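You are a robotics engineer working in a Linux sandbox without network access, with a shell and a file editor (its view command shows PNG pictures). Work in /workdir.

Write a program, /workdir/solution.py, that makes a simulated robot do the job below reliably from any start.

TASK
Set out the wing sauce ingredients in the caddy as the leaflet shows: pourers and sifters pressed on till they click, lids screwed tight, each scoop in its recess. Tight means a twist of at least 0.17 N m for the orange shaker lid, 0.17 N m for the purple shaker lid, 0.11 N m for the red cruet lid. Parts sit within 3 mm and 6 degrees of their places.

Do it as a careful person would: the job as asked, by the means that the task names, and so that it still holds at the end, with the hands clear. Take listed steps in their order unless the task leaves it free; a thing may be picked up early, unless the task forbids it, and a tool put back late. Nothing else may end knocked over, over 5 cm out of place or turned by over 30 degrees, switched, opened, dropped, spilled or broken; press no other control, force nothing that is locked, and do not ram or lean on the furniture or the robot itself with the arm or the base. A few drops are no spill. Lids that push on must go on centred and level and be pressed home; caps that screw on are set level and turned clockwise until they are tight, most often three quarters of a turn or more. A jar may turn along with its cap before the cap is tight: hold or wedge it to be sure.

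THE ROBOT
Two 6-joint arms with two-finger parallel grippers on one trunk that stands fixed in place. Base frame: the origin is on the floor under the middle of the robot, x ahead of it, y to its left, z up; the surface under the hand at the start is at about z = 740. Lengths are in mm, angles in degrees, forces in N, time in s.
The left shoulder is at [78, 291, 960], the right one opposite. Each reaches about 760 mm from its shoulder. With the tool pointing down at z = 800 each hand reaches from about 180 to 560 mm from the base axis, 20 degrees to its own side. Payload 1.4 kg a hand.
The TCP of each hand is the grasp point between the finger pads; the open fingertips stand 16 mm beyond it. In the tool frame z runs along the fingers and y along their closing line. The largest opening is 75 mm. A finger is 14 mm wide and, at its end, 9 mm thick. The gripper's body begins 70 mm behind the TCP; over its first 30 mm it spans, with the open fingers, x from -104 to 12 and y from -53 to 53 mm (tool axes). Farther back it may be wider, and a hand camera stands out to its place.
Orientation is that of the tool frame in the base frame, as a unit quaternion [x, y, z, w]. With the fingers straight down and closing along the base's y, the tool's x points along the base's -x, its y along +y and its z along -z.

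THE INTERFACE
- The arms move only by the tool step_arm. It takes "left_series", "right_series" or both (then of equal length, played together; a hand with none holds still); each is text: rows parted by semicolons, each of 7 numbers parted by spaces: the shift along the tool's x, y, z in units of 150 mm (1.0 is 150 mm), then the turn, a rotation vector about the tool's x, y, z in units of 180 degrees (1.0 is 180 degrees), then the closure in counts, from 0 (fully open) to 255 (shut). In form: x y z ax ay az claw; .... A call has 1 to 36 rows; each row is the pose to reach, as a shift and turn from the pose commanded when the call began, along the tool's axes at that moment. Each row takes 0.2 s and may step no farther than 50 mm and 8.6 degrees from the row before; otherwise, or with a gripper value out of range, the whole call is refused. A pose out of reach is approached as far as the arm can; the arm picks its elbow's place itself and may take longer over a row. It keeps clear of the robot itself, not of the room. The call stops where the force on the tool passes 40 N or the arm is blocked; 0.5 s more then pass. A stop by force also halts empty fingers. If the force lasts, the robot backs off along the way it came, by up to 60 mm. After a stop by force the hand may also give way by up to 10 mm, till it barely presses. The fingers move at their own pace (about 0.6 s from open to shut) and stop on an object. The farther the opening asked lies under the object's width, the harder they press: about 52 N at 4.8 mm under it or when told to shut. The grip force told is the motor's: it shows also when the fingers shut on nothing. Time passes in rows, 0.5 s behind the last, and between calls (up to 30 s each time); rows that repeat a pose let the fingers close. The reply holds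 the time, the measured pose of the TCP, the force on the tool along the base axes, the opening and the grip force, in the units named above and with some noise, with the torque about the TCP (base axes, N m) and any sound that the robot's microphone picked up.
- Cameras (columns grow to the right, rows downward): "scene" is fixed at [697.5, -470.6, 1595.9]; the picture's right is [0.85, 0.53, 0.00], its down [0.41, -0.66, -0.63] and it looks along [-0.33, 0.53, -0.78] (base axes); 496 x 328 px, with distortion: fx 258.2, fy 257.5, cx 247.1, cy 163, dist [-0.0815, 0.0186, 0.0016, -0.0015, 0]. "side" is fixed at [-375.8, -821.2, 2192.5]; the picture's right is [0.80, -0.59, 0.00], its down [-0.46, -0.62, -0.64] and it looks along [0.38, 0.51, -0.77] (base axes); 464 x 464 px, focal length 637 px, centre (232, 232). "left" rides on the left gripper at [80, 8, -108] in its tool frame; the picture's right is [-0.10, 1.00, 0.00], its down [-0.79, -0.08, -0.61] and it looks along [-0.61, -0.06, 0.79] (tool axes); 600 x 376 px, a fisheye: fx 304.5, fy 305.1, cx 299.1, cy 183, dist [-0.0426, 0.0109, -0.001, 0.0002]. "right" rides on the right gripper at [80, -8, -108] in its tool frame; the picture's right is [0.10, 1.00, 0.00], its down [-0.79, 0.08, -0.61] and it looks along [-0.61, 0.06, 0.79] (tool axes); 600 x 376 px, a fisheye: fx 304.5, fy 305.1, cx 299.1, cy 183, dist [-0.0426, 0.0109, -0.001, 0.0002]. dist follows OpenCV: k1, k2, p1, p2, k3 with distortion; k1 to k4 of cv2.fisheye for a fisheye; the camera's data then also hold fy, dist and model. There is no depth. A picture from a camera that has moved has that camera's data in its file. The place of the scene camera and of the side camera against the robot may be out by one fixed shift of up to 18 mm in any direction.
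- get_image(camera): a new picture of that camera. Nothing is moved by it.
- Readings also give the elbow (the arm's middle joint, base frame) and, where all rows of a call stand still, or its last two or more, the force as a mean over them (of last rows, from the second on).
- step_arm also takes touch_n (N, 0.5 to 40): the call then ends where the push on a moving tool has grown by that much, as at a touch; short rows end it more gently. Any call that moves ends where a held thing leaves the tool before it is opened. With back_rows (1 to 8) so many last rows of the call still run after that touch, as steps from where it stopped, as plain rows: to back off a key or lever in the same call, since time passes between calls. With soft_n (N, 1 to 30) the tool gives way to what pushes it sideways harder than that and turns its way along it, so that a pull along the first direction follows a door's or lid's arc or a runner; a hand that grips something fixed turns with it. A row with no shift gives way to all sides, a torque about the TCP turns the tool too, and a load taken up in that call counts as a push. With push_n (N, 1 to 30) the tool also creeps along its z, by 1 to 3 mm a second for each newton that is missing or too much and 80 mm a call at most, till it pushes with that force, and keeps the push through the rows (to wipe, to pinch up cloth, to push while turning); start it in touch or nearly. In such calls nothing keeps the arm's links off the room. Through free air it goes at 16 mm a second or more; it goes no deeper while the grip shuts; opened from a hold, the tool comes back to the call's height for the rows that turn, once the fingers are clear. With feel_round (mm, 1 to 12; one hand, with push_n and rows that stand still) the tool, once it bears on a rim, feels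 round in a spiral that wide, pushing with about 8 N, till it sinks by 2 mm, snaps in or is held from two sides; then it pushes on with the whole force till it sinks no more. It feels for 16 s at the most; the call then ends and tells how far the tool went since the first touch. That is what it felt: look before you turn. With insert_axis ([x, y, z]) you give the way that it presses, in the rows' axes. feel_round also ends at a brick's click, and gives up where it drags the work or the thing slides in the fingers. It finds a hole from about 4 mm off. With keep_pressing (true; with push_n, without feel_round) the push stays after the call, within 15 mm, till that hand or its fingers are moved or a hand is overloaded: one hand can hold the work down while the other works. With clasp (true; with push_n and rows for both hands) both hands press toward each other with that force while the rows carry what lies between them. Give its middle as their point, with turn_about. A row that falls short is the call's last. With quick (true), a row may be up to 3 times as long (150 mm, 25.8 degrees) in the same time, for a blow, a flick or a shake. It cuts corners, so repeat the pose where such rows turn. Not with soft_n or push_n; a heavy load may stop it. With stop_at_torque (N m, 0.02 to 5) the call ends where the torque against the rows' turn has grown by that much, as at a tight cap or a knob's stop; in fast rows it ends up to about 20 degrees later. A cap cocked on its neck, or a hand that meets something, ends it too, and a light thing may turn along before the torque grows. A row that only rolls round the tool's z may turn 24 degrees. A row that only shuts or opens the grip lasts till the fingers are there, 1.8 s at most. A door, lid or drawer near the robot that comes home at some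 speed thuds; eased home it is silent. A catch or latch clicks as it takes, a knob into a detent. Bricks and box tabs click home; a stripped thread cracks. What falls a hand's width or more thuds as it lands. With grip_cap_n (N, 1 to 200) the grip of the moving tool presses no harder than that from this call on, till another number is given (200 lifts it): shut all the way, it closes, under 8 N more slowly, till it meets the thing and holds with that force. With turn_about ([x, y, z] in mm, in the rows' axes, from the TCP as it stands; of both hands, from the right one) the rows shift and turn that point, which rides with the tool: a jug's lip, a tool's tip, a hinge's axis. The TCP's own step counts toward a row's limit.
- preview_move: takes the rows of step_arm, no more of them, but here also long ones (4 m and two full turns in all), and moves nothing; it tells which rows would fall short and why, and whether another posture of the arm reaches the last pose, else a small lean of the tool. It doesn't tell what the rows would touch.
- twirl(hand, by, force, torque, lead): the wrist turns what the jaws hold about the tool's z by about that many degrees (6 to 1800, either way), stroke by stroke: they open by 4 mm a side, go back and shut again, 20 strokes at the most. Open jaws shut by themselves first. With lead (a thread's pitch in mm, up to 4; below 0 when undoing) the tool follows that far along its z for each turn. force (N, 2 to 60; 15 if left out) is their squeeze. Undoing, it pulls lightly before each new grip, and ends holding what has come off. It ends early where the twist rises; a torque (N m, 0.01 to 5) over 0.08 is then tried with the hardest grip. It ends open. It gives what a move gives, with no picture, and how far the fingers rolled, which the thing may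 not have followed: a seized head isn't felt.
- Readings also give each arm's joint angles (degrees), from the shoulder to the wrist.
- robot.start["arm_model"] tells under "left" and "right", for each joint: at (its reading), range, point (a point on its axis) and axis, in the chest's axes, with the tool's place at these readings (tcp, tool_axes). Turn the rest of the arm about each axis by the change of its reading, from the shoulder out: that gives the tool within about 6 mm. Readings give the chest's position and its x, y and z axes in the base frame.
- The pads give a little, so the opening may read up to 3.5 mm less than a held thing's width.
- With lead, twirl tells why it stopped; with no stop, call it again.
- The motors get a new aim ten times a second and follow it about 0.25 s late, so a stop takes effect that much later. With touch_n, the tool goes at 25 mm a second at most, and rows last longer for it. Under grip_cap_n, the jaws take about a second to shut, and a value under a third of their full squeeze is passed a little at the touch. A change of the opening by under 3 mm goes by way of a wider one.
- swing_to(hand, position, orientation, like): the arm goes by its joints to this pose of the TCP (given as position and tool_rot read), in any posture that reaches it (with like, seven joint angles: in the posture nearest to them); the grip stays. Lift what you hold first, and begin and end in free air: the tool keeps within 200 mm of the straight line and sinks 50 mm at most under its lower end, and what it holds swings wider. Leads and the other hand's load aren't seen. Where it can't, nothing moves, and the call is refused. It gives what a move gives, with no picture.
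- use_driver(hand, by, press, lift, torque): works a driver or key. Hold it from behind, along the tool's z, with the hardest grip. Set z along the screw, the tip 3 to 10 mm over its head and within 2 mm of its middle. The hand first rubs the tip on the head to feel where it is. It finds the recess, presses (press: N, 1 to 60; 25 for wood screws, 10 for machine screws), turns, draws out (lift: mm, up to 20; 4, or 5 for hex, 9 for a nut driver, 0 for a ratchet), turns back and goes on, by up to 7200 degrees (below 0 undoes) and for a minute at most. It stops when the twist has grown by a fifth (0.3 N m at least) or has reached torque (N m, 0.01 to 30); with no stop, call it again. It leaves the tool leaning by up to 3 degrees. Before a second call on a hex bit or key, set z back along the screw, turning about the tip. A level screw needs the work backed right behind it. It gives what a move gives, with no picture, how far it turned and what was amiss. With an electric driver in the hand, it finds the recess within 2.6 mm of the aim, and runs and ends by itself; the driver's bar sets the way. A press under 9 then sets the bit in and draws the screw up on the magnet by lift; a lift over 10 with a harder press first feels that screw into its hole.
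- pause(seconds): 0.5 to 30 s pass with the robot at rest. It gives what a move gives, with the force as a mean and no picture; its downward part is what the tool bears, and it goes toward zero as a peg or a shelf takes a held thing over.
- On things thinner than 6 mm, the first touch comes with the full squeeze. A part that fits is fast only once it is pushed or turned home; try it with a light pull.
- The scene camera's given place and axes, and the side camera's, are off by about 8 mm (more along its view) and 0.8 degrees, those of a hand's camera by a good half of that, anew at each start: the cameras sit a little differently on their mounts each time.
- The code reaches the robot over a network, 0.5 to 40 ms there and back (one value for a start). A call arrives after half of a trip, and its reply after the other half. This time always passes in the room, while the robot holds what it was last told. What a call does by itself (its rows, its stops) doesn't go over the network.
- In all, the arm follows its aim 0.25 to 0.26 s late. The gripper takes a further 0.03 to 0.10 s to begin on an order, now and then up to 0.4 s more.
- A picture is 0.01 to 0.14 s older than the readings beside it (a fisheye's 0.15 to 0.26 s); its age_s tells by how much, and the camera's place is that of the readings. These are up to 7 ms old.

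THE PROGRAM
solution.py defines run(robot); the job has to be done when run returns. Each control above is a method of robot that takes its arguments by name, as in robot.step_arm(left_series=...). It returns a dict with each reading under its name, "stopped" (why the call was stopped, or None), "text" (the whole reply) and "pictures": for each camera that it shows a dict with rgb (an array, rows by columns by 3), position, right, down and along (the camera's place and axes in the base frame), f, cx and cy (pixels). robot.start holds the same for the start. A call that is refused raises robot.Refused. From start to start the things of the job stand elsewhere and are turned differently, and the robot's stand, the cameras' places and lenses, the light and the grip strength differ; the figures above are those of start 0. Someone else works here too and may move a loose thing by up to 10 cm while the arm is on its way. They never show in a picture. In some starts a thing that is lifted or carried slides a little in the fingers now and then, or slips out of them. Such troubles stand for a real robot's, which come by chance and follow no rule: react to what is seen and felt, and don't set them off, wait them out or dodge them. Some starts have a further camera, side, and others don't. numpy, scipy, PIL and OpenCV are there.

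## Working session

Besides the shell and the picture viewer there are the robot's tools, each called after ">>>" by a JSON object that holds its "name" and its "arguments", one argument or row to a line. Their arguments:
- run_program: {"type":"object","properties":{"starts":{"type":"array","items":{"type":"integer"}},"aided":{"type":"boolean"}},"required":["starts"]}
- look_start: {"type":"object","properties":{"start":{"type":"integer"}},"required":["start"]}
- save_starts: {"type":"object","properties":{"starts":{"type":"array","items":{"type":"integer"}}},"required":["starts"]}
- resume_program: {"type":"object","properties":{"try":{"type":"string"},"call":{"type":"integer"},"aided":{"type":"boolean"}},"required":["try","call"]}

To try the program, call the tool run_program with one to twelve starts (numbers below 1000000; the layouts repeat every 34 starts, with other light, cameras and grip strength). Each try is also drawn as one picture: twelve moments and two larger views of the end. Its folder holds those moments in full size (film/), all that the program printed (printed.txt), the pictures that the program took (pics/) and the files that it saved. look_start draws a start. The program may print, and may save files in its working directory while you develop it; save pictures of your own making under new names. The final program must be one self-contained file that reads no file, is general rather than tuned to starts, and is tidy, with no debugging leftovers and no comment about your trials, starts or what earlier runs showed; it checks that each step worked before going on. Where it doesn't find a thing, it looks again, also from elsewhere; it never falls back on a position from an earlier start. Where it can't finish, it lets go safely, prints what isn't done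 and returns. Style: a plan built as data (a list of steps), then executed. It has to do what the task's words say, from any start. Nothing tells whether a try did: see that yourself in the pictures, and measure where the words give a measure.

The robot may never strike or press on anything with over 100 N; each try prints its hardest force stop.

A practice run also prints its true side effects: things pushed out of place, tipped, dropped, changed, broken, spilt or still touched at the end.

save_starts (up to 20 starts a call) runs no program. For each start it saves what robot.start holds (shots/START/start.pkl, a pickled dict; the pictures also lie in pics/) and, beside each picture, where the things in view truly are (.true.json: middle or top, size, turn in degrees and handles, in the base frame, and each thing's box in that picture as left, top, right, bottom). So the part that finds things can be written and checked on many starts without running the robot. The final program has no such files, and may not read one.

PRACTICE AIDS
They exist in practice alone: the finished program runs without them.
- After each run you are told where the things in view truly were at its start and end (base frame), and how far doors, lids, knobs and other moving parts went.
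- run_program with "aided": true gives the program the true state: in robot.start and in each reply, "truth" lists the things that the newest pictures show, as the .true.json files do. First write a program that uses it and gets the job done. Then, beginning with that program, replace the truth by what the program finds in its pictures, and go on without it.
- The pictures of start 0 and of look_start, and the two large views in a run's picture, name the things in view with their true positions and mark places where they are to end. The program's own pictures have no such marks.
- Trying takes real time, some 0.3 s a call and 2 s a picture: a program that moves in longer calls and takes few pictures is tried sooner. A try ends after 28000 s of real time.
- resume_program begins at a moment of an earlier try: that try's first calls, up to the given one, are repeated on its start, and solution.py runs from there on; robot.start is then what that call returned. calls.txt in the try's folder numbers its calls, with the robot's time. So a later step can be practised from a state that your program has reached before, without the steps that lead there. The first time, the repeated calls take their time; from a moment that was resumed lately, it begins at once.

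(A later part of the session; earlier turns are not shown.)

```bash
cd /workdir && cat src/06_room* src/05_planning*
```

```text
# ---------------------------------------------------------------------------- the room

TABLE_LOW, TABLE_HIGH = np.array([150.0, -540.0]), np.array([810.0, 780.0])
TALLEST = 135.0
LEVELS = TABLE_Z + np.array([3.0, DECK_Z, RIM_Z])


def table_points(pitch):
    xs, ys = (np.arange(low, high, pitch) for low, high in zip(TABLE_LOW + pitch / 2, TABLE_HIGH))
    return np.stack(np.meshgrid(xs, ys, TABLE_Z), -1).reshape(-1, 3)


class Room:
    """Where things are. What stands in the caddy is kept in the caddy's frame and moves with it.

    fast names the things that are pressed or screwed on. missed lists the (name, place) pairs where a thing
    was expected in vain, barred the (hand, tool pose) pairs that have led to a setback in the step at hand.
    """

    def __init__(self, calibration):
        self.calibration = calibration
        self.loose, self.seated, self.fast = {}, {}, set()
        self.trays, self.leaflet, self.vacated, self.missed, self.barred = [], None, [], [], []

    @property
    def caddy(self):
        return self.calibration.caddy

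    def frames(self, skip=()):
        known = {**self.loose, **{name: self.caddy @ frame for name, frame in self.seated.items()}}
        return {name: frame for name, frame in known.items() if name not in skip}

    def forget(self, name):
        self.loose.pop(name, None)
        self.seated.pop(name, None)

    def lose(self, name, place):
        if name not in self.fast:
            self.forget(name)
            self.missed.append((name, place))

    def missed_at(self, name):
        return np.reshape([place for other, place in self.missed if other == name], (-1, 3))

    def has_fallen(self, name):
        return name in self.loose and is_fallen(self.loose[name])

    def stack(self, frame):
        """The seated things on one upright with this frame."""
        return [name for name, seat in self.seated.items() if norm((self.caddy @ seat - frame)[:2, 3]) < 15]

    def imagine(self, seats):
        """The room as it will be with these things (name: frame in the caddy) seated too."""
        later = copy(self)
        later.loose = {name: frame for name, frame in self.loose.items() if name not in seats}
        later.seated = {**seats, **self.seated}
        return later

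    def floors(self):
        return ([(pose(), Block(3000, 3000, 0, 0, TABLE_Z)), (self.caddy, CADDY_BLOCKS[0])]
                + [(tray, TRAY_FLOOR) for tray in self.trays])

    def level(self, places):
        """The height of the surface under each place."""
        under = np.concatenate([places[..., :2], np.full(places.shape[:-1] + (1,), TABLE_Z)], -1)
        return np.max([np.where(block.distance(apply(inverse(frame), under)) < 0.01, frame[2, 3] + block.high, 0)
                       for frame, block in self.floors() + [(self.caddy, CADDY_BLOCKS[1])]], 0)

    def may_lean(self, kind, frame):
        """Only a fallen thing may lie aslant, or a scoop that reaches over a rim, a step or a recess."""
        if kind.family != "scoop":
            return is_fallen(frame)
        balls, recesses = block_balls(kind.solids, frame), [(self.caddy, block) for block in RECESSES]
        return np.ptp(self.level(balls[:, :3])) > 0 or least_gap(balls, self.rims() + recesses) < 1

    def stand(self, kind, frame):
        """A measured pose, set on the surface under it."""
        yaw, pitch = np.degrees(np.arctan2([frame[1, 0], frame[2, 1]], [frame[0, 0], frame[2, 2]]))
        height = self.level(apply(frame, 0.3 * kind.top * UP)) + (kind.righting.width / 2 if is_fallen(frame) else 0)
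        return pose(rz(yaw) @ rx(pitch * self.may_lean(kind, frame)), [*frame[:2, 3], height])

    def put(self, name, frame):
        self.forget(name)
        self.loose[name] = self.stand(KINDS[name], frame)

    def card(self):
        """The leaflet; while it is not found, all the room that it may take."""
        foot, width = (shift(560, 0, TABLE_Z), 3000) if self.leaflet is None else (self.leaflet, CARD_WIDTH + 8)
        return foot @ pose(ry(CARD_LEAN)), Block(200, width, 0, -100, CARD_HEIGHT + 5, x=98)

    def things(self, skip=()):
        return [(frame, block) for name, frame in self.frames(skip).items() for block in KINDS[name].solids]

    def rims(self):
        return [(tray, TRAY_RIM) for tray in self.trays]

    def walls(self, skip=()):
        """All that stands up from the floors."""
        return self.rims() + [self.card(), (self.caddy, CADDY_BLOCKS[1])] + self.things(skip)

    def obstacles(self, skip=()):
        return self.floors() + self.walls(skip)

    def overhead(self):
        """Obstacles for an arm that can't be sure where things stand."""
        return self.walls() + [(pose(), Block(3000, 3000, 0, 0, TABLE_Z + TALLEST))]

    def may_hold(self, places, fallen):
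        """Whether a loose thing may lie at these places: on a surface that high, in no hole and in no other thing."""
        taken = [(self.caddy, block) for block in (() if fallen else RECESSES + WELLS)]
        taken += [(frame, replace(block, low=-50)) for frame, block in self.things() if not is_fallen(frame)]
        taken += [] if self.leaflet is None else [self.card()]
        return np.all([np.abs(self.level(places) - places[..., 2]) < 6]
                      + [block.distance(apply(inverse(frame), places)) > 2 for frame, block in taken], 0)

    def cover(self, shot, skip=(), more=()):
        """Tells which points (camera's frame) lie behind something."""
        blocks = self.things(skip) + list(more) + [(pose(), PLATE)]

        def hidden(points):
            points, covered = apply(shot.camera, points), np.zeros(len(points), bool)
            for frame, block in blocks:
                back = inverse(frame)
                covered |= block.crosses(apply(back, shot.camera[:3, 3]), apply(back, points), 1.0)
            return covered
        return hidden


# ---------------------------------------------------------------------------- finding things

FOUND, LIKELY, SURE = 0.42, 0.54, 0.64


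def bamboo_colour(shots, caddy):
    """The deck's colour in one camera's pictures, where it has no glare."""
    deck = apply(caddy, [[x, y, DECK_Z] for x in range(-70, 150, 15) for y in (-70, -55, -40)])
    colours = np.vstack([sample(shot.rgb, shot.pixels(deck))[shot.quality(deck) > 0] for shot in shots])
    order = np.argsort(colours[:, 2] / colours[:, 0])
    return colours[order[len(order) // 10:len(order) // 2]].mean(0)


def likeness(kind, colours, bamboo):
    """How like the thing's colour these are, from 0 to 1; glare may pale it."""
    best = 0
    for glare in (0.0, 0.15, 0.4):
        miss = np.log(np.maximum((colours + 8) / (bamboo + 8), 0.01) / (np.exp(kind.colour) + glare * np.array([1, 1.3, 2])))
        light = miss.mean(-1, keepdims=True)
        best = np.maximum(best, (1 - 0.6 * glare) / (1 + ((miss - light) ** 2).sum(-1) / 0.12 + light[..., 0] ** 2 / 0.7))
    return best


def distinct(hints, apart, count):
    """The best supported among (score, frame) hints from several pictures; what lies is told apart by direction too."""
    chosen, scores = [], np.array([score for score, _ in hints])
    places = np.reshape([np.r_[frame[:2, 3], 30 * frame[:2, 2]] for _, frame in hints], (-1, 4))
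    backing = [np.sort(scores[norm(places - place) < apart])[-4:].sum() for place in places]
    for index in np.argsort(-scores - 0.3 * np.array(backing)):
        if (norm(places[chosen] - places[index]) > apart).all() and len(chosen) < count:
            chosen.append(index)
    return [hints[index][1] for index in chosen]


def examine(model, points, frame, sigma, shots, judge=lambda shot, frame: 1.0):
    """How well the pictures that show a place best bear out a model there, and the pose they give it."""
    views = sorted(((shot.quality(apply(frame, points)).mean(), k) for k, shot in enumerate(shots)), reverse=True)
    results = []
    for quality, index in views[:4]:
        shot = shots[index]
        if len(results) == 2 and max(results[0][0], results[1][0]) < 0.3:
            break
        if quality > max(0.15, 0.4 * views[0][0]):
            fit = locate(shot, model, inverse(shot.camera) @ frame, sigma)
            found = shot.camera @ fit.frame
            results.append((fit.support * min(1, 2 * fit.seen) * judge(shot, found), quality, found))
    if not results:
        return 0.0, frame
    merits, qualities, frames = (np.array(column) for column in zip(*results))
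    weights = qualities * (merits + 0.01) ** 3
    return (0.6 * merits.max() + 0.4 * merits @ qualities / (qualities.sum() + 0.1),
            frame @ from_twist(weights @ twist(inverse(frame) @ frames) / weights.sum()))


def find_furniture(room, shots):
    """Finds the two trays and the leaflet."""
    for model, height, yaws, count in ((tray_edges, 12, np.arange(0, 180, 4), 2), (leaflet_edges, 0, np.arange(-20, 21, 2), 1)):
        edges, grid = model(1000 * UP), Grid(TABLE_LOW - 60, TABLE_HIGH + 60, 4.0)
        off_caddy = CADDY_BLOCKS[0].distance(apply(inverse(room.caddy), np.dstack([grid.xy, np.full(grid.shape, TABLE_Z)]))) > 20
        off_caddy &= (count == 2) | (grid.xy[..., 0] > room.caddy[0, 3] + 100)
        hints = [hint for shot in shots
                 for hint in sweep(shot, edges[edges.places[:, 2] == height], grid, TABLE_Z, yaws, 1.2, 3, off_caddy)]
        sigma = np.array([7, 7 if count == 2 else 25, 3, 0.4, 0.4, 2])
        results = [examine(model, edges.places[edges.places[:, 2] < 100], frame, sigma, shots)
                   for frame in distinct(hints, 30, 8)]
        found = []
        for merit, frame in sorted(results, key=lambda result: -result[0]):
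            if merit > 0.55 and len(found) < count and all(norm(frame[:2, 3] - other[:2, 3]) > 200 for other in found):
                found.append(on_table(frame))
        if count == 2:
            room.trays = found
        elif found:
            room.leaflet = found[0]


def hints_of(kind, shot, room, level, fallen, count):
    """Places at one level in one picture with the thing's colour and its rims."""
    points, body = table_points(30), kind.body
    points[:, 2] = level
    shown = points[(shot.quality(points) > 0.3) & room.may_hold(points, True), :2]
    if not len(shown):
        return []
    grid = Grid(shown.min(0) - 40, shown.max(0) + 40, 1.6)
    height = kind.righting.width / 2 if fallen else body.high
    colours = cv2.GaussianBlur(grid.view(shot, level + height)[0], (0, 0), body.width / 14)[::2, ::2]
    cells = np.dstack([grid.xy[::2, ::2], np.full(colours.shape[:2], level)])
    quality = shot.quality(cells.reshape(-1, 3) + [0, 0, kind.top / 2]).reshape(cells.shape[:2])
    favour = likeness(kind, colours, shot.bamboo) * room.may_hold(cells, fallen) * np.minimum(quality / 0.4, 1)
    favour = cv2.resize(favour, grid.shape[::-1])
    if fallen:
        hints = sweep(shot, kind.lying_outline(), grid, level, np.arange(0, 360, 10), 1.0, count, favour)
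        return [(score, frame @ kind.lying) for score, frame in hints]
    yaws = np.arange(0, 90, 15) if kind.period == 90 else [0]
    return sweep(shot, kind.rims(len(yaws) == 1), grid, level, yaws, 0.6, count, favour)


def merit_at(kind, frame, shots):
    """How well the pictures bear out a thing at about this frame, in edges and colour; and the pose they give it."""
    body, fallen = kind.body, is_fallen(frame)
    points = np.vstack([block.outline(6)[0] for block, _, _, _ in kind.drawn])
    patch = disc(0.65 * body.width, 0, (body.low + body.high) / 2 if fallen else body.high).outline(16)[0]

    def judge(shot, found):
        colour = np.median(sample(shot.rgb, shot.pixels(apply(found, patch))), 0)
        return np.sqrt(likeness(kind, colour, shot.bamboo))
    sigma = [5, 5, 3, 3.0 if kind.family == "scoop" else 0.4, 0.4, 4 if kind.period else 0.01]
    return examine(kind.edges, points, frame, np.array([6, 3, 7, 3, 6, 0.01] if fallen else sigma), shots, judge)


def weigh_up(kind, hint, shots, room):
    """The merit of a hint, and the pose that the pictures give the thing there."""
    frame = room.stand(kind, hint)
    frames = [frame]
    if kind.period and not is_fallen(frame):
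        extent = 110 * kind.period / 360 + 20
        grid = Grid(frame[:2, 3] - extent, frame[:2, 3] + extent, 1.6)
        near = np.exp(-norm(grid.xy - frame[:2, 3]) ** 2 / 200)
        best = sorted(shots, key=lambda shot: -shot.quality(apply(frame, kind.body.outline(6)[0])).mean())[:3]
        turns = [hint for shot in best for hint in
                 sweep(shot, kind.rims(False), grid, frame[2, 3], np.arange(0, kind.period, 5), 1.0, 1, near)]
        frames = [frame] if kind.period == 90 or not turns else []
        for _, turned in sorted(turns, key=lambda hint: -hint[0]):
            if len(frames) < 2 and all(abs(wrap(yaw_of(turned) - yaw_of(other), kind.period)) > 10 for other in frames):
                frames.append(turned)
    return max((merit_at(kind, frame, shots) for frame in frames), key=lambda found: found[0])


def leads_on(kind, shots, room, levels, fallen=False, thorough=True):
    """Yields (merit, frame) where the pictures seem to show a thing and no other one is known to be."""
    hints = [hint for shot in shots for level in levels
             for hint in hints_of(kind, shot, room, level, fallen, 5 if thorough else 3)]
    for hint in distinct(hints, 14, 2 * len(shots) + 8 if thorough else 6):
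        merit, frame = weigh_up(kind, hint, shots, room)
        frame = room.stand(kind, frame)
        heart = apply(frame, 5 * UP)
        if merit > FOUND and all(block.distance(apply(inverse(at), heart)) > 4 for at, block in room.things()):
            yield merit, frame
            if merit > SURE - 0.08 * (kind.family == "bottle") and kind.family != "scoop":
                return


def find_things(room, names, shots, thorough):
    """Enters these things where the pictures show them, no two at one place; gives those that remain in doubt."""
    leads, places = [], []
    for name in names:
        room.forget(name)
    for row, name in enumerate(names):
        for merit, frame in leads_on(KINDS[name], shots, room, LEVELS[:1], thorough=thorough):
            column = next((k for k, place in enumerate(places) if norm(place - frame[:3, 3]) < 22), len(places))
            places[column:column + 1] = [frame[:3, 3]]
            leads.append((merit, row, column, frame))
    merits, frames = np.zeros((len(names), len(places))), {}
    for merit, row, column, frame in sorted(leads, key=lambda lead: lead[0]):
        merits[row, column], frames[row, column] = merit, frame
    chosen = list(zip(*linear_sum_assignment(np.maximum(merits - FOUND / 2, 0), maximize=True)))
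    for row, column in set(chosen) & set(frames):
        room.put(names[row], frames[row, column])
    sure = [names[row] for row, column in chosen if merits[row, column] > LIKELY]
    return [name for name in names if name not in sure]


def fresh_leads(room, name, shots):
    """Leads on a lost thing, standing or fallen; each earlier miss at a place counts against it."""
    kind = KINDS[name]
    leads = list(leads_on(kind, shots, room, LEVELS))
    if kind.righting and max([merit for merit, _ in leads] + [0]) < SURE:
        leads += leads_on(kind, shots, room, LEVELS, fallen=True)
    return [(merit - 0.08 * (norm((room.missed_at(name) - frame[:3, 3])[:, :2]) < 15).sum(), frame)
            for merit, frame in leads]


def find_on_seat(room, name, seat, shots):
    """Enters a thing that was lost by its seat (caddy's frame), if the pictures show it there; tells whether."""
    misses = norm((room.missed_at(name) - apply(room.caddy, seat[:3, 3]))[:, :2]) < 30
    if misses[-1:].any() and misses.sum() < 3:
        merit, frame = merit_at(KINDS[name], room.caddy @ seat, shots)
        if merit > FOUND:
            room.seated[name] = inverse(room.caddy) @ frame
    return name in room.seated
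# ---------------------------------------------------------------------------- planning

# The hand as balls (x, y, z, radius) in the tool's frame; a finger's y counts from its pad.
TIP_BALLS = np.array([[x, 4.5, z, 4.5] for z in (11.3, 4) for x in (2.5, -4)])
FINGER_BALLS = np.vstack([TIP_BALLS] + [[[x, y, z, radius] for x in xs] for xs, y, z, radius in (
    ((-31.5,), 2.5, 3, 2.5), ((-31.5, -23, -14), 9.5, 3, 2.5), ((-28, -17), 5.7, -1, 5.7), ((-28, -13, 1.5), 6, -9, 6),
    ((-49.5, -38, 2.5), 4, -20.5, 4), ((-49.5, -37, -24, -11, 2.5), 15, -20.5, 4.5),
    ((-76, -62, 1.5), 5, -37, 5), ((-76, -60, -45, -30, -14, 1.5), 20, -37, 5.5), ((-86, -66, -45, -24, -4), 13, -55, 12))])
BODY_BALLS = np.array([[x, y, -79, 15] for x in (-2, -30, -60, -90) for y in (-40, -13, 13, 40)]
                      + [[x, y, -75, 5] for x in (7, -99) for y in (-48, 48)]
                      + [[-44, 0, z, 31] for z in (-115, -150, -180)] + [[x, 0, -122, 11] for x in (15, 35, 55)]
                      + [[87, y, -118, 19] for y in (-8, 8)])
NO_LOAD = np.zeros((0, 4))
PLATE = Block(400, 900, 0, PLATE_Z - 69, PLATE_Z, x=PLATE_X - 200)
ROBOT_BLOCKS = (PLATE, disc(90, 0, 1700), disc(134, PLATE_Z, 1020, x=60, y=300), disc(134, PLATE_Z, 1020, x=60, y=-300))
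PLAN_LOW, PLAN_HIGH = JOINT_LOW + [8, 8, 26, 7, 10, 8], JOINT_HIGH - [8, 8, 17, 7, 10, 8]


def hand_balls(opening, more=NO_LOAD):
    finger = np.vstack([FINGER_BALLS, more]) + [0, opening / 2, 0, 0]
    return np.vstack([finger, finger * [1, -1, 1, 1], BODY_BALLS])


def block_balls(blocks, frame):
    """Balls that fill out a thing's blocks."""
    balls = []
    for block in blocks:
        radius = min(block.width, block.depth, block.high - block.low) / 2
        spans = (block.width, block.depth, block.high - block.low)
        ticks = [np.linspace(-1, 1, 1 + int(np.ceil((span - 2 * radius) / 16))) * (span / 2 - radius) for span in spans]
        places = np.stack(np.meshgrid(*ticks), -1).reshape(-1, 3) + [block.x, block.y, (block.low + block.high) / 2]
        balls.append(np.c_[apply(frame, places), np.full(len(places), radius)])
    return np.vstack(balls)


def reach_margin(calibration, hand, tools):
    """Degrees between the joints and their limits; negative where a pose is out of reach."""
    q = calibration.readings(hand, tools)
    return np.minimum(q - PLAN_LOW, PLAN_HIGH - q).min(-1)


def clearance(hand, tools, balls, obstacles, far=40.0):
    """For each pose, the least distance from the arm to the obstacles, (frame, block) each."""
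    shape, tools = tools.shape[:-2], tools.reshape(-1, 4, 4)
    q = joints_for(hand, tools)
    elbow, wrist, cuff = np.moveaxis(forward(hand, q)[1][:, 1:], 1, 0)
    motor = cuff + 62 * (rz(-SIDE[hand] * q[:, 0]) @ ry(q[:, 1:4].sum(1) - 180))[:, :, 0]
    limbs = np.stack([motor, wrist, 0.7 * wrist + 0.3 * elbow, 0.4 * wrist + 0.6 * elbow], 1)
    places = np.concatenate([apply(tools, balls[:, :3]), limbs], 1)
    radii, least = np.r_[balls[:, 3], 40, 40, 36, 36], np.full(len(tools), far)
    lowest = (places[..., 2] - radii).min(1)
    for frame, block in obstacles:
        back = inverse(frame)
        near = block.distance(apply(back, tools[:, :3, 3])) < 330
        if frame[2, 2] > 0.99:
            near &= lowest < frame[2, 3] + block.high + far
        if near.any():
            least[near] = np.minimum(least[near], (block.distance(apply(back, places[near])) - radii).min(1))
    return least.reshape(shape)


def body_clearance(calibration, hand, tools, opening, load=NO_LOAD):
    """The arm's distance from the robot's body, reckoned as its guard does: by the readings."""
    read = forward(hand, calibration.readings(hand, tools))[0]
    return clearance(hand, read, np.vstack([hand_balls(opening), load]), [(pose(), block) for block in ROBOT_BLOCKS])


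def heading_of(tools):
    return np.degrees(np.arctan2(-tools[..., 0, 1], tools[..., 1, 1]))


def stance_of(hand, tools):
    """Tool poses as place, heading (from the arm's own bearing) and tilt."""
    heading, place = heading_of(tools), tools[..., :3, 3]
    tilt = np.degrees(np.arctan2((tools[..., :3, 2] * rz(heading)[..., 0]).sum(-1), -tools[..., 2, 2]))
    return np.concatenate([place, np.stack([wrap(heading - bearing(hand, place)), tilt], -1)], -1)


def tools_of(hand, stances):
    return tool_pose(stances[..., :3], stances[..., 3] + bearing(hand, stances[..., :3]), stances[..., 4])


class Roadmap:
    """Stances drawn by chance between two tool poses, for finding a free way from one to the other.

    gaps gives three margins for each of many poses: from the room, the robot's body and the joints' limits.
    The bolder the map (0, 1, 2), the farther it strays and the closer it passes things.
    """
    SCALE = np.array([1, 1, 0.6, 1.5, 2.0])

    def __init__(self, hand, tools, gaps, keep_tilt, boldness):
        self.hand, self.gaps, self.verdicts = hand, gaps, {}
        self.margins = np.array([[(28, 15, 5)[boldness]], [15 - 5 * boldness], [15 - 5 * boldness]])
        self.ends = ends = stance_of(hand, tools)
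        self.slants = twist(inverse(tools_of(hand, ends)) @ tools)
        self.at_ends = gaps(tools)[:, None] - [1 + boldness ** 3, 1 + boldness]
        rng, count = np.random.default_rng(boldness), 260 * (1 + 2 * boldness)
        spread = np.array([90, 90, 60, 35, 0 if keep_tilt else 18]) * rng.uniform(0.1, 1.3 + boldness / 2, (count, 1))
        part = np.clip(rng.uniform(-0.2 * boldness, 1 + 0.2 * boldness, (count, 1)), 0, 1)
        loose = ends[0] + part * (ends[1] - ends[0]) + [0, 0, 50, 0, 0] + spread * rng.standard_normal((count, 5))
        nodes = np.vstack([ends + [0, 0, rise, 0, 0] for rise in (25, 50, 85, 120, 160)] + [loose])
        self.nodes = np.vstack([ends, nodes[self.free(nodes)][:110 + 40 * boldness]])

    def tools(self, stances):
        """The poses for these stances; near the ends they take on the slant of the closing line there."""
        from_ends = norm((stances[:, None] - self.ends) * self.SCALE) + 1e-6
        shares = np.maximum(1 - from_ends / 150, 0) * from_ends[:, ::-1] / from_ends.sum(1, keepdims=True)
        return tools_of(self.hand, stances) @ from_twist(shares @ self.slants)

    def free(self, stances):
        from_ends, tools = norm((stances[:, None] - self.ends) * [1, 1, 0.3, 1.5, 2.0]), self.tools(stances)
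        needed = np.minimum(self.margins, (self.at_ends + 0.2 * from_ends).min(-1))
        return (self.gaps(tools) > needed).all(0)

    def leg(self, first, second):
        start, end = self.nodes[[first, second]]
        return np.linspace(start, end, 2 + int(norm((end - start) * self.SCALE) / 8))[1:]

    def is_open(self, *pair):
        if pair not in self.verdicts:
            self.verdicts[pair] = self.free(self.leg(*pair)).all()
        return self.verdicts[pair]

    def straightened(self, way):
        corners = [0]
        while corners[-1] != 1:
            corners.append(next(node for node in way[::-1] if self.is_open(corners[-1], node)))
        return self.tools(np.vstack([self.leg(*pair) for pair in zip(corners, corners[1:])]))

    def route(self):
        """Tool poses on a free way; None without one."""
        costs, way = (norm((self.nodes[:, None] - self.nodes) * self.SCALE) + 25) ** 1.5, [0, 1]
        for _ in range(500):
            blocked = next((pair for pair in zip(way, way[1:]) if not self.is_open(*pair)), None)
            if blocked is None:
                return self.straightened(way)
            costs[blocked] = costs[blocked[::-1]] = np.inf
            lengths, before = dijkstra(costs, indices=1, return_predecessors=True)
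            if not np.isfinite(lengths[0]):
                break
            way = [0]
            while way[-1] != 1:
                way.append(before[way[-1]])
        return None
```

```bash
cd /workdir && cat src/02t_things* && cat dev/xf.py && cat dev/stats.py && cat mk.sh build.py f.sh
```

```text
# ---------------------------------------------------------------------------- things

TILTS = (-30, -20, -10, 0, 10, 20, 26, 32, 37, 41, 45, 48, 52, 57, 62, 67)
HIGH_TILTS = (-15, 0, 20, 37, 45, 48, 52, 57, 62)
RIGHTING_TILTS = (-45, -40, -35, -30, -25, 45, 50, 55, 60, 65)
ALL_ROUND = tuple(range(0, 360, 10))


@dataclass(frozen=True)
class Grip:
    """A place to hold a thing by: the point under the fingertips, the width there, and how the tool may stand.

    dip is how much deeper the fingers go if nothing stops them.
    """
    point: tuple
    width: float
    headings: tuple = ALL_ROUND
    tilts: tuple = TILTS
    cost: float = 0.0
    dip: float = 0.0


@dataclass(frozen=True)
class Kind:
    """What is known of a thing beforehand. Its frame has its origin under its upright axis.

    drawn lists blocks, the one of its colour first, each with the weights of its rim, its sides and its foot.
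    colour is a logarithm, taken against the caddy's bamboo. period is the turn after which it looks the same.
    righting is the grip by which it can be stood up when it has fallen over.
    """
    name: str
    family: str
    colour: tuple
    drawn: tuple
    solids: tuple
    grips: tuple
    righting: Grip = None
    period: float = 0.0
    weight: float = 0.0

    @property
    def top(self):
        return max(block.high for block in self.solids)

    @property
    def body(self):
        """The block of its colour."""
        return self.drawn[0][0]

    def edges(self, eye):
        parts = []
        for block, rim, sides, foot in self.drawn:
            around = 4 * int(np.clip((block.width + block.depth) / 7, 3, 11))
            upward = int(np.clip((block.high - block.low) / 4 + 1, 2, 10))
            shown = (block.facing(around, eye) > 0) | (eye[2] > block.high)
            parts += [block.rim(around, weight=rim)[shown], block.limbs(upward, eye, weight=sides),
                      block.foot(around, eye, weight=foot)]
        edges = Edges.join(parts)
        edges = edges[edges.weight > 0]
        for block in self.solids if self.family in ("pourer", "scoop") else [self.body] * int(eye[2] < self.body.high):
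            edges = edges[~block.crosses(eye, edges.places, -0.7)]
        return edges

    @property
    def lying(self):
        """Its frame when it lies on its side, with the middle of its coloured part over the origin."""
        return pose(rx(90), (0, (self.body.low + self.body.high) / 2, self.righting.width / 2))

    def lying_outline(self):
        """The level edges that it shows from above when it lies."""
        edges = self.edges(apply(inverse(self.lying), 400 * UP))
        places, along = apply(self.lying, edges.places), rotate(rx(90), edges.along)
        shown = (np.abs(along[:, 2]) < 0.7) & (places[:, 2] > self.lying[2, 3] - 4)
        places[:, 2] = 8 * np.round(places[:, 2] / 8)
        return Edges.of(places, along, unit(np.cross(UP, along)), weight=edges.weight)[shown]

    def bowl_outline(self, eye):
        """A scoop's bowl against what lies round it."""
        bowl, darker = self.solids[0], (-1, -1, 0)
        edges = Edges.join([bowl.rim(60, darker)[bowl.facing(60, eye) <= 0], bowl.foot(60, eye, darker),
                            bowl.limbs(4, eye, darker)])
        return edges[~np.any([block.crosses(eye, edges.places) | (block.distance(edges.places) < 2.5)
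                              for block in self.solids[1:]], 0)]

    def rims(self, only_round):
        return Edges.join([block.rim(40, weight=rim) for block, rim, _, _ in self.drawn
                           if rim == 1 and (block.depth == 2 * block.corner or not only_round)])


def cruet(name, colour, weight, side, corner, neck, heights):
    fill, shoulder_z, neck_z, top = heights
    drawn = ((square(side - 3.6, corner - 1.8, 5, fill), 1, 1, 0.6), (disc(neck, neck_z, top - 0.7), 1, 1, 1),
             (disc(neck - 4.5, 0, top), 0.4, 0, 0))
    solids = (square(side, corner, 0, shoulder_z), disc(neck, shoulder_z, neck_z, taper=(neck - side) / 2),
              disc(neck, neck_z, top))
    period = 0 if 2 * corner == side else 90
    righting = Grip((0, 0, 48), side, ALL_ROUND[::9 if period else 1], RIGHTING_TILTS)
    return Kind(name, "bottle", colour, drawn, solids, (Grip((0, 0, neck_z + 2), neck),), righting, period, weight)


def shaker(name, colour, weight, side, mouth, fill, top):
    ring = disc(mouth + 6.5, top - 15.6, top - 7.6)
    drawn = ((square(side - 4.3, 0.235 * side - 2, 7, fill), 1, 1, 0.6), (disc(mouth, top - 8, top - 0.5), 1, 1, 0),
             (disc(mouth - 3, 0, top + 1), 0.6, 0, 0), (ring, 0.5, 1, 1))
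    solids = (square(side, 9, 0, top - 22), ring, disc(mouth, 0, top))
    righting = Grip((0, 0, 40), side, ALL_ROUND[::9], RIGHTING_TILTS)
    return Kind(name, "bottle", colour, drawn, solids, (Grip((0, 0, top - 14), ring.width),), righting, 90, weight)


def pourer(name, colour, size):
    collar, spout, lip = disc(size, 0, 13.8), disc(11.9, 14, 27, taper=-1.8), disc(13.9, 27.5, 29)
    drawn = ((collar, 1, 1, 1), (spout, 0, 1, 0), (lip, 1, 0, 0), (disc(10.3, 0, 29), 1, 0, 0))
    grips = (Grip((0, 0, 2.5), size), Grip((0, 0, 16.5), 14.3, tilts=HIGH_TILTS, cost=1.5))
    righting = Grip((0, 0, 1.5), size, tilts=RIGHTING_TILTS)
    return Kind(name, "pourer", colour, drawn, (collar, disc(13, 14, 29)), grips, righting)


def cap(name, family, colour, size, top, grip_low):
    body = disc(size, 0, top)
    grips = (Grip((0, 0, grip_low), size), Grip((0, 0, top - 6), size, tilts=HIGH_TILTS, cost=1.5))
    return Kind(name, family, colour, ((body, 1, 1, 1),), (body,), grips[:1 + (family == "lid")])


def scoop(name, size, top):
    bowl, peg = disc(size, 0, top, taper=2.8), disc(8.2, 0, 10, y=FOOT_Y - BOWL_Y)
    start, end = size / 2 + 9.2, 102.3
    handle = Block(13, end - start, 4, 10.3, 15.1, y=-(end + start) / 2)
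    neck = Block(9, 12, 0, top - 4, top - 0.5, y=-size / 2 - 5)
    across = (90, -90)
    slanted = tuple(side + lean for lean in (-45, -30, -15, 0, 15, 30, 45) for side in across)
    grips = (*(Grip((0, -along, 7), 13, across) for along in (start + 9, start + 24, 76)),
             Grip((0, -93, 7), 13, across, cost=1.0), Grip((0, 0, top - 5), size, slanted, cost=1.2),
             *(Grip((0, -along, 13.6), 13, across, (-10, 0, 10), cost=2.0, dip=2.0) for along in (start + 15, 70)))
    return Kind(name, "scoop", (-2.45, -2.1, -0.9), ((bowl, 1, 1, 1), (handle, 1, 0, 1), (peg, 0, 1, 0.6)),
                (bowl, handle, peg, neck), grips, period=360)


KINDS = {kind.name: kind for kind in (
    cruet("soy cruet", (-0.95, -0.75, -0.25), 2.2, 41, 20.5, 19.0, (77.5, 84, 100.2, 122)),
    cruet("vinegar cruet", (0.27, 0.5, 0.8), 2.5, 46.2, 23.1, 24.7, (77.7, 84, 100.4, 126)),
    cruet("maple cruet", (0.0, -0.2, -0.22), 3.7, 44.4, 9.8, 22.9, (85.3, 92, 108, 128)),
    shaker("ginger shaker", (-0.03, 0.1, 0.27), 1.5, 41.8, 28.4, 62.0, 88),
    shaker("garlic shaker", (0.13, 0.4, 0.82), 1.8, 50.9, 36.2, 68.4, 94),
    pourer("blue pourer", (-1.7, -0.9, 0.1), 25.3), pourer("beige pourer", (0.0, 0.1, 0.35), 31.5),
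    cap("yellow sifter", "sifter", (0.1, 0.2, -0.4), 34.6, 8.6, 1.5),
    cap("white sifter", "sifter", (0.2, 0.4, 0.9), 42.6, 8.6, 1.5),
    cap("red cruet lid", "lid", (0.0, -1.0, -0.5), 30.2, 17.0, 4),
    cap("orange shaker lid", "lid", (0.1, -0.2, -0.9), 42.3, 19.3, 5),
    cap("purple shaker lid", "lid", (-0.5, -0.6, 0.5), 50.4, 19.3, 5),
    scoop("half teaspoon scoop", 22.2, 11.8), scoop("teaspoon scoop", 27.7, 13.0),
    scoop("half tablespoon scoop", 31.6, 15.0), scoop("tablespoon scoop", 39.6, 19.0))}

TRAY_RIM, TRAY_FLOOR = Block(320, 240, 16, 0, 12, wall=3), Block(320, 240, 16, 0, 4)
CARD_LEAN, CARD_WIDTH, CARD_HEIGHT = 29.5, 425.0, 304.0
PALER, BLUER = (-0.3, 0.3, 1), (-1, 0, 1)


def tray_edges(eye):
    """A tray's silhouette."""
    return Edges.join([TRAY_RIM.rim(140, BLUER)[TRAY_RIM.facing(140, eye) <= 0], TRAY_RIM.foot(140, eye, BLUER)])


def leaflet_edges(eye):
    """The leaflet's frame has its origin in the middle of its foot, and x toward its back."""
    part, slope, sideways = np.linspace(0.03, 0.97, 30)[:, None], ry(CARD_LEAN) @ UP, np.array([0, 1.0, 0])
    return Edges.join([Edges.of((part - 0.5) * CARD_WIDTH * sideways, sideways, slope, PALER)]
                      + [Edges.of(side * CARD_WIDTH / 2 * sideways + part * CARD_HEIGHT * slope, slope, -side * sideways)
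                         for side in (-1, 1)])
import json,traceback,contextlib
R=None; CREW=None
def short(n): return n.replace('half ','h').replace('tablespoon','TB').replace('teaspoon','ts').replace(' scoop','').split()[0]
def N(): return R.base+len(R.log)
def say(*a): print(N(),*a,flush=True)
def tcaddy():
    c=R.truth.get('bamboo caddy'); return None if c is None else pose(rz(c['yaw']),[*c['centre'][:2],740])
def tin(n):
    """true frame in the caddy"""
    t=R.truth.get(n)
    if t is None or tcaddy() is None: return None
    F=inverse(tcaddy())@pose(rz(t['yaw']),[*t['centre'][:2],t['centre'][2]-t['size'][2]/2])
    return F@shift(0,t['size'][1]/2-t['size'][0]/2,0) if 'scoop' in n else F
def tstr(n):
    F=tin(n); return 'no truth' if F is None else f"true {F[:3,3].round(1)} yaw {yaw_of(F):.0f} tilt {R.truth[n]['tilt']}"
def hook(owner,name):
    def deco(f):
        old=owner[name] if isinstance(owner,dict) else getattr(owner,name)
        new=lambda *a,**k: f(old,*a,**k)
        if isinstance(owner,dict): owner[name]=new
        else: setattr(owner,name,new)
    return deco
G=globals()
@hook(Track,'see')
def _(old,s,shot,base,hidden,doubt=None,turns=(0,)):
    before=s.frame; ok=old(s,shot,base,hidden,doubt,turns); ch=twist(inverse(before)@s.frame); F=inverse(CREW.room.caddy)@base@s.frame; T=tin(s.kind.name)
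    shot.rec['fits'].append((s.kind.name,inverse(shot.camera)@base@s.frame,s.support,s.shown,ok,inverse(shot.camera)@base@before,R.truth.get(s.kind.name)))
    if doubt is not None or not ok or s.kind.name in CREW.room.seated:
        say(f'   see {short(s.kind.name)} {"ok" if ok else "NO"} sup {s.support:.2f} seen {s.shown:.2f} ch {ch.round(1)} lean {lean_of(F):.1f}',('' if T is None else f'err {(F-T)[:3,3].round(1)}'))
    return ok
@hook(Crew,'see_caddy')
def _(old,s,shot,hidden=None):
    b=inverse(shot.camera)@s.room.caddy; fit=old(s,shot,hidden)
    if fit is not None: shot.rec['fits'].append(('caddy',fit.frame,fit.support,fit.seen,True,b,R.truth.get('bamboo caddy'))); shot.rec['camera']=shot.camera
    if s.surveyed:
        d=twist(inverse(s.room.caddy)@shot.camera@b) if fit else 0
        say('   caddy',('--' if fit is None else f'sup {fit.support:.2f} seen {fit.seen:.2f} surprise {fit.surprise:.1f} d {d.round(1)}'))
    return fit
@hook(G,'take')
def _(old,crew,name,hand,leaving):
    say('take',short(name),hand); r=old(crew,name,hand,leaving); a=crew.arm
    say('  taken stance',stance_of(hand,a.tool).round(0),'open',a.opening,'in hand',crew.held.frame[:3,3].round(1),'F',a.force.round(1),tstr(name)); return r
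@hook(G,'close_on')
def _(old,crew,track,tool_at,rise,width):
    try: return old(crew,track,tool_at,rise,width)
    finally: a=crew.arm; say('  closed off',(apply(a.tool,GRIP_POINT)-apply(tool_at(track.frame),GRIP_POINT)).round(1),'opening',a.opening,'/',width,'F',a.force.round(1))
def _pl(name):
    @hook(Placing,name)
    def _(old,s,*a):
        try: return old(s,*a)
        finally: say(f'  {name} off {twist(inverse(s.room.caddy@s.seat)@s.arm.tool@s.held.frame).round(1)} push {s.arm.push:.1f} heard {s.arm.heard!r} stop {s.arm.stop}',stance_of(s.arm.hand,s.arm.tool)[3:].round(0) if name=='approach' else '',tstr(s.held.kind.name))
for _n in ('approach','descend','tap','press','let_go'): _pl(_n)
@hook(Arm,'stir')
def _(old,a,*b): say('  STIR',b[2:]); return old(a,*b)
@hook(Arm,'bear')
def _(old,a,tool,push,*b,**k):
    r=old(a,tool,push,*b,**k); R.extra.append(('bear',N(),R.tag,a.hand,tool,a.tool,push,a.force,a.moment,a.heard,a.stop,a.opening)); return r
@hook(G,'leave')
def _(old,crew,step,placing,*a):
    r=old(crew,step,placing,*a); say('  left',r,tstr(step.name),'seat',placing.seat[:3,3].round(1)); return r
@hook(G,'check_seat')
def _(old,crew,shot,name,seat):
    r=old(crew,shot,name,seat); say('  check_seat',short(name),np.round(r[0],1)); return r
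@hook(G,'tighten')
def _(old,crew,step):
    n=len(R.extra); checkpoint(R,'tighten '+step.name,(crew,LEFT))
    try: return old(crew,step)
    finally:
        B=[e for e in R.extra[n:] if isinstance(e,tuple) and e[0]=='bear' and e[6]==2]
        say('  twists',' '.join(f'{heading_of(e[5]):.0f}:{e[8][2]:.2f}' for e in B),tstr(step.name))
@hook(G,'persist')
def _(old,crew,name,action,tries=4):
    R.tag=name; n=N(); t=time.process_time(); f=getattr(action,'func',action); isstep=name in KINDS and f is not bring_forward
    if isstep: checkpoint(R,'before '+name,(crew,LEFT))
    r=old(crew,name,action,tries)
    if N()>n: say('STEP',f.__name__,name,r,N()-n,'calls cpu %.0f'%(time.process_time()-t)); R.save()
    if name in CFG.get('stop',()) and isstep: raise SystemExit
    return r
@hook(Crew,'survey')
def _(old,s):
    old(s); R.extra.append(('state',s.calibration.state,dict(s.calibration.mount)))
    say('survey',s.calibration.state[-3:].round(0),'trays',len(s.room.trays),'leaf',s.room.leaflet is not None,' '.join(f'{short(n)}:'+('MISSING' if n not in s.room.loose else '?' if tin(n) is None else '%.0f'%norm((inverse(s.room.caddy)@s.room.loose[n]-tin(n))[:2,3])) for n in KINDS),'cpu %.0f'%time.process_time())
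    checkpoint(R,'survey',(s,LEFT))
def watch(o,t):
    n=t['name']; d=np.array(t['centre'])-o['centre']
    if CREW is not None and CREW.held is not None and CREW.held.kind.name==n: return
    if norm(d)>3.5 or abs(t['tilt']-o['tilt'])>4 or (n=='bamboo caddy' and norm(d)>1.5): say('  !! MOVED',short(n),d,'to',t['centre'],'yaw',o['yaw'],t['yaw'],'tilt',o['tilt'],t['tilt'])
@hook(Arm,'send')
def _(old,a,rows):
    if N()>CFG.get('calls',1500): raise SystemExit
    r=old(a,rows); h=CREW and CREW.held
    if h and a is CREW.arm: R.extra.append(('held',N(),h.kind.name,a.tool,h.frame,R.truth.get(h.kind.name),a.opening,CREW.room.caddy))
    if not r: say('  STOP',a.stop,'F',a.force.round(1),stance_of(a.hand,a.tool).round(0))
    return r
CFG=json.load(open('/workdir/dev/cfg.json'))
def run(robot):
    global R,CREW,LEFT
    R=robot=Recorder(robot); R.watch=watch; resumed=robot.start['clock']>1
    try:
        if resumed:
            CREW,LEFT=restore(robot,CFG['ck']); pass
            for a in CREW.arms.values():
                j=a.joints; a.read(robot.start); a.command=a.command+a.joints-j; cover_gripper(a.lens,CREW.calibration.mount[a.hand]); say('resumed',a.hand,(a.joints-j).round(1))
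        else: keep_lens(robot); CREW,LEFT=Crew(robot),list(PLAN)
        with open('dev.txt','w') as f, contextlib.redirect_stdout(f): carry_out(CREW,LEFT); [persist(CREW,h+' hand',partial(CREW.park,h)) for h in SIDE]
    except SystemExit: pass
    except Exception: traceback.print_exc(file=sys.stdout)
    finally:
        robot.save()
        for n,F in seats_of(PLAN).items():
            T=tin(n)
            if T is not None and n not in [s.name for s in LEFT]: print(short(n),*(T-F)[:3,3].round().astype(int),'y%.0f'%wrap(yaw_of(T),KINDS[n].period or 1),'t%d'%R.truth[n]['tilt'],end='|')
        print('\n'+''.join(l[:110]+'\n' for l in open('dev.txt').read().splitlines() if l[:1].isalpha() and not l.startswith('CK'))[-700:],end='')
        print('LEFT',[short(s.name) for s in LEFT],'calls',N(),'cpu %.0f'%time.process_time())
import re,glob,sys,numpy as np
from collections import defaultdict
def placements(runs):
    for f in sorted(sum([glob.glob(f'/workdir/runs/{r:03d}_start*/dev.txt') for r in runs],[])):
        cur=None; name=None; errs={}
        for l in open(f):
            w=l.split()
            if len(w)>2 and w[1]=='take': name=w[2]; hand=w[3]
            m=re.match(r'\d+\s+see (\S+) (ok|NO) .*err \[(.*)\]',l)
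            if m: errs[m[1]]=np.array(m[3].split(),float)
            m=re.match(r'(\d+)\s+approach off \[(.*?)\].*stop \S+.* \[\s*(\S+)\s+(\S+)\s*\] (true|no)',l)
            if m:
                if cur: yield cur
                cur=dict(run=f.split('/')[-2],call=int(m[1]),name=name,hand=hand,head=float(m[3]),tilt=float(m[4]),h=float(m[2].split()[2]),err=errs.get(name),taps=0,stirs=0,fail=False,seat=float(m[2].split()[2])>12.5)
            if cur and len(w)>1 and w[1]=='tap': cur['taps']+=1
            if cur and len(w)>1 and w[1]=='STIR': cur['stirs']+=1
            if cur and 'does not' in l: cur['fail']=True
        if cur: yield cur
if __name__=='__main__':
    P=[p for p in placements(map(int,sys.argv[1:])) if p['seat']]
    fam=lambda n:'bottle' if n in('soy','vinegar','ginger','garlic','maple') else 'pourer' if n in('blue','beige') else 'sifter' if n in('yellow','white') else 'lid' if n in('red','orange','purple') else 'scoop'
    G=defaultdict(list)
    for p in P: G[fam(p['name']),0 if p['tilt']<24 else 1 if p['tilt']<43 else 2].append(p)
    for k in sorted(G):
        g=G[k]; E=np.array([p['err'] for p in g if p['err'] is not None]).reshape(-1,3)
        print(k,len(g),'xy err med %.1f p90 %.1f z mean %.1f sd %.1f'%(np.median(np.hypot(*E[:,:2].T)),np.percentile(np.hypot(*E[:,:2].T),90),E[:,2].mean(),E[:,2].std()),'direct',sum(p['stirs']==0 for p in g),'stir',sum(p['stirs']>0 and p['taps']==0 for p in g),'taps',sorted(p['taps'] for p in g if p['taps']),'fail',sum(p['fail'] for p in g))
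    for p in P:
        if p['taps']>8 or p['fail']: print(p['run'],p['call'],p['name'],p['hand'],p['head'],p['tilt'],p['err'],p['taps'],p['fail'])
#!/bin/bash
cd /workdir; cat dev/x_common.py dev/$1.py > /tmp/extra.py; python3 build.py /tmp/extra.py; python3 -c "import ast;ast.parse(open('/workdir/solution.py').read())"
import glob,sys
def build(extra=None,out='solution.py'):
    s=''.join(open(f).read().rstrip('\n')+'\n\n\n' for f in sorted(glob.glob('/workdir/src/*.py'))).rstrip('\n')+'\n'
    open('/workdir/lib.py','w').write(s)
    if extra: s+='\n\n'+open(extra).read()
    if out: open('/workdir/'+out,'w').write(s)
if __name__=='__main__':
    if len(sys.argv)>1 and sys.argv[1]=='lib': build(out=None)
    else: build(sys.argv[1] if len(sys.argv)>1 else None)
#!/bin/bash
# f.sh run start lines
sed -n "$3p" /workdir/runs/$(printf %03d $1)_start$2/dev.txt | grep -v '^CK' | sed -e "s/heard '' stop None//; s/  */ /g; s/\[ /[/g; s/\. / /g; s/\.\]/]/g; s/; the commanded pose is now the measured one//" | cut -c1-${4:-170}; echo
```

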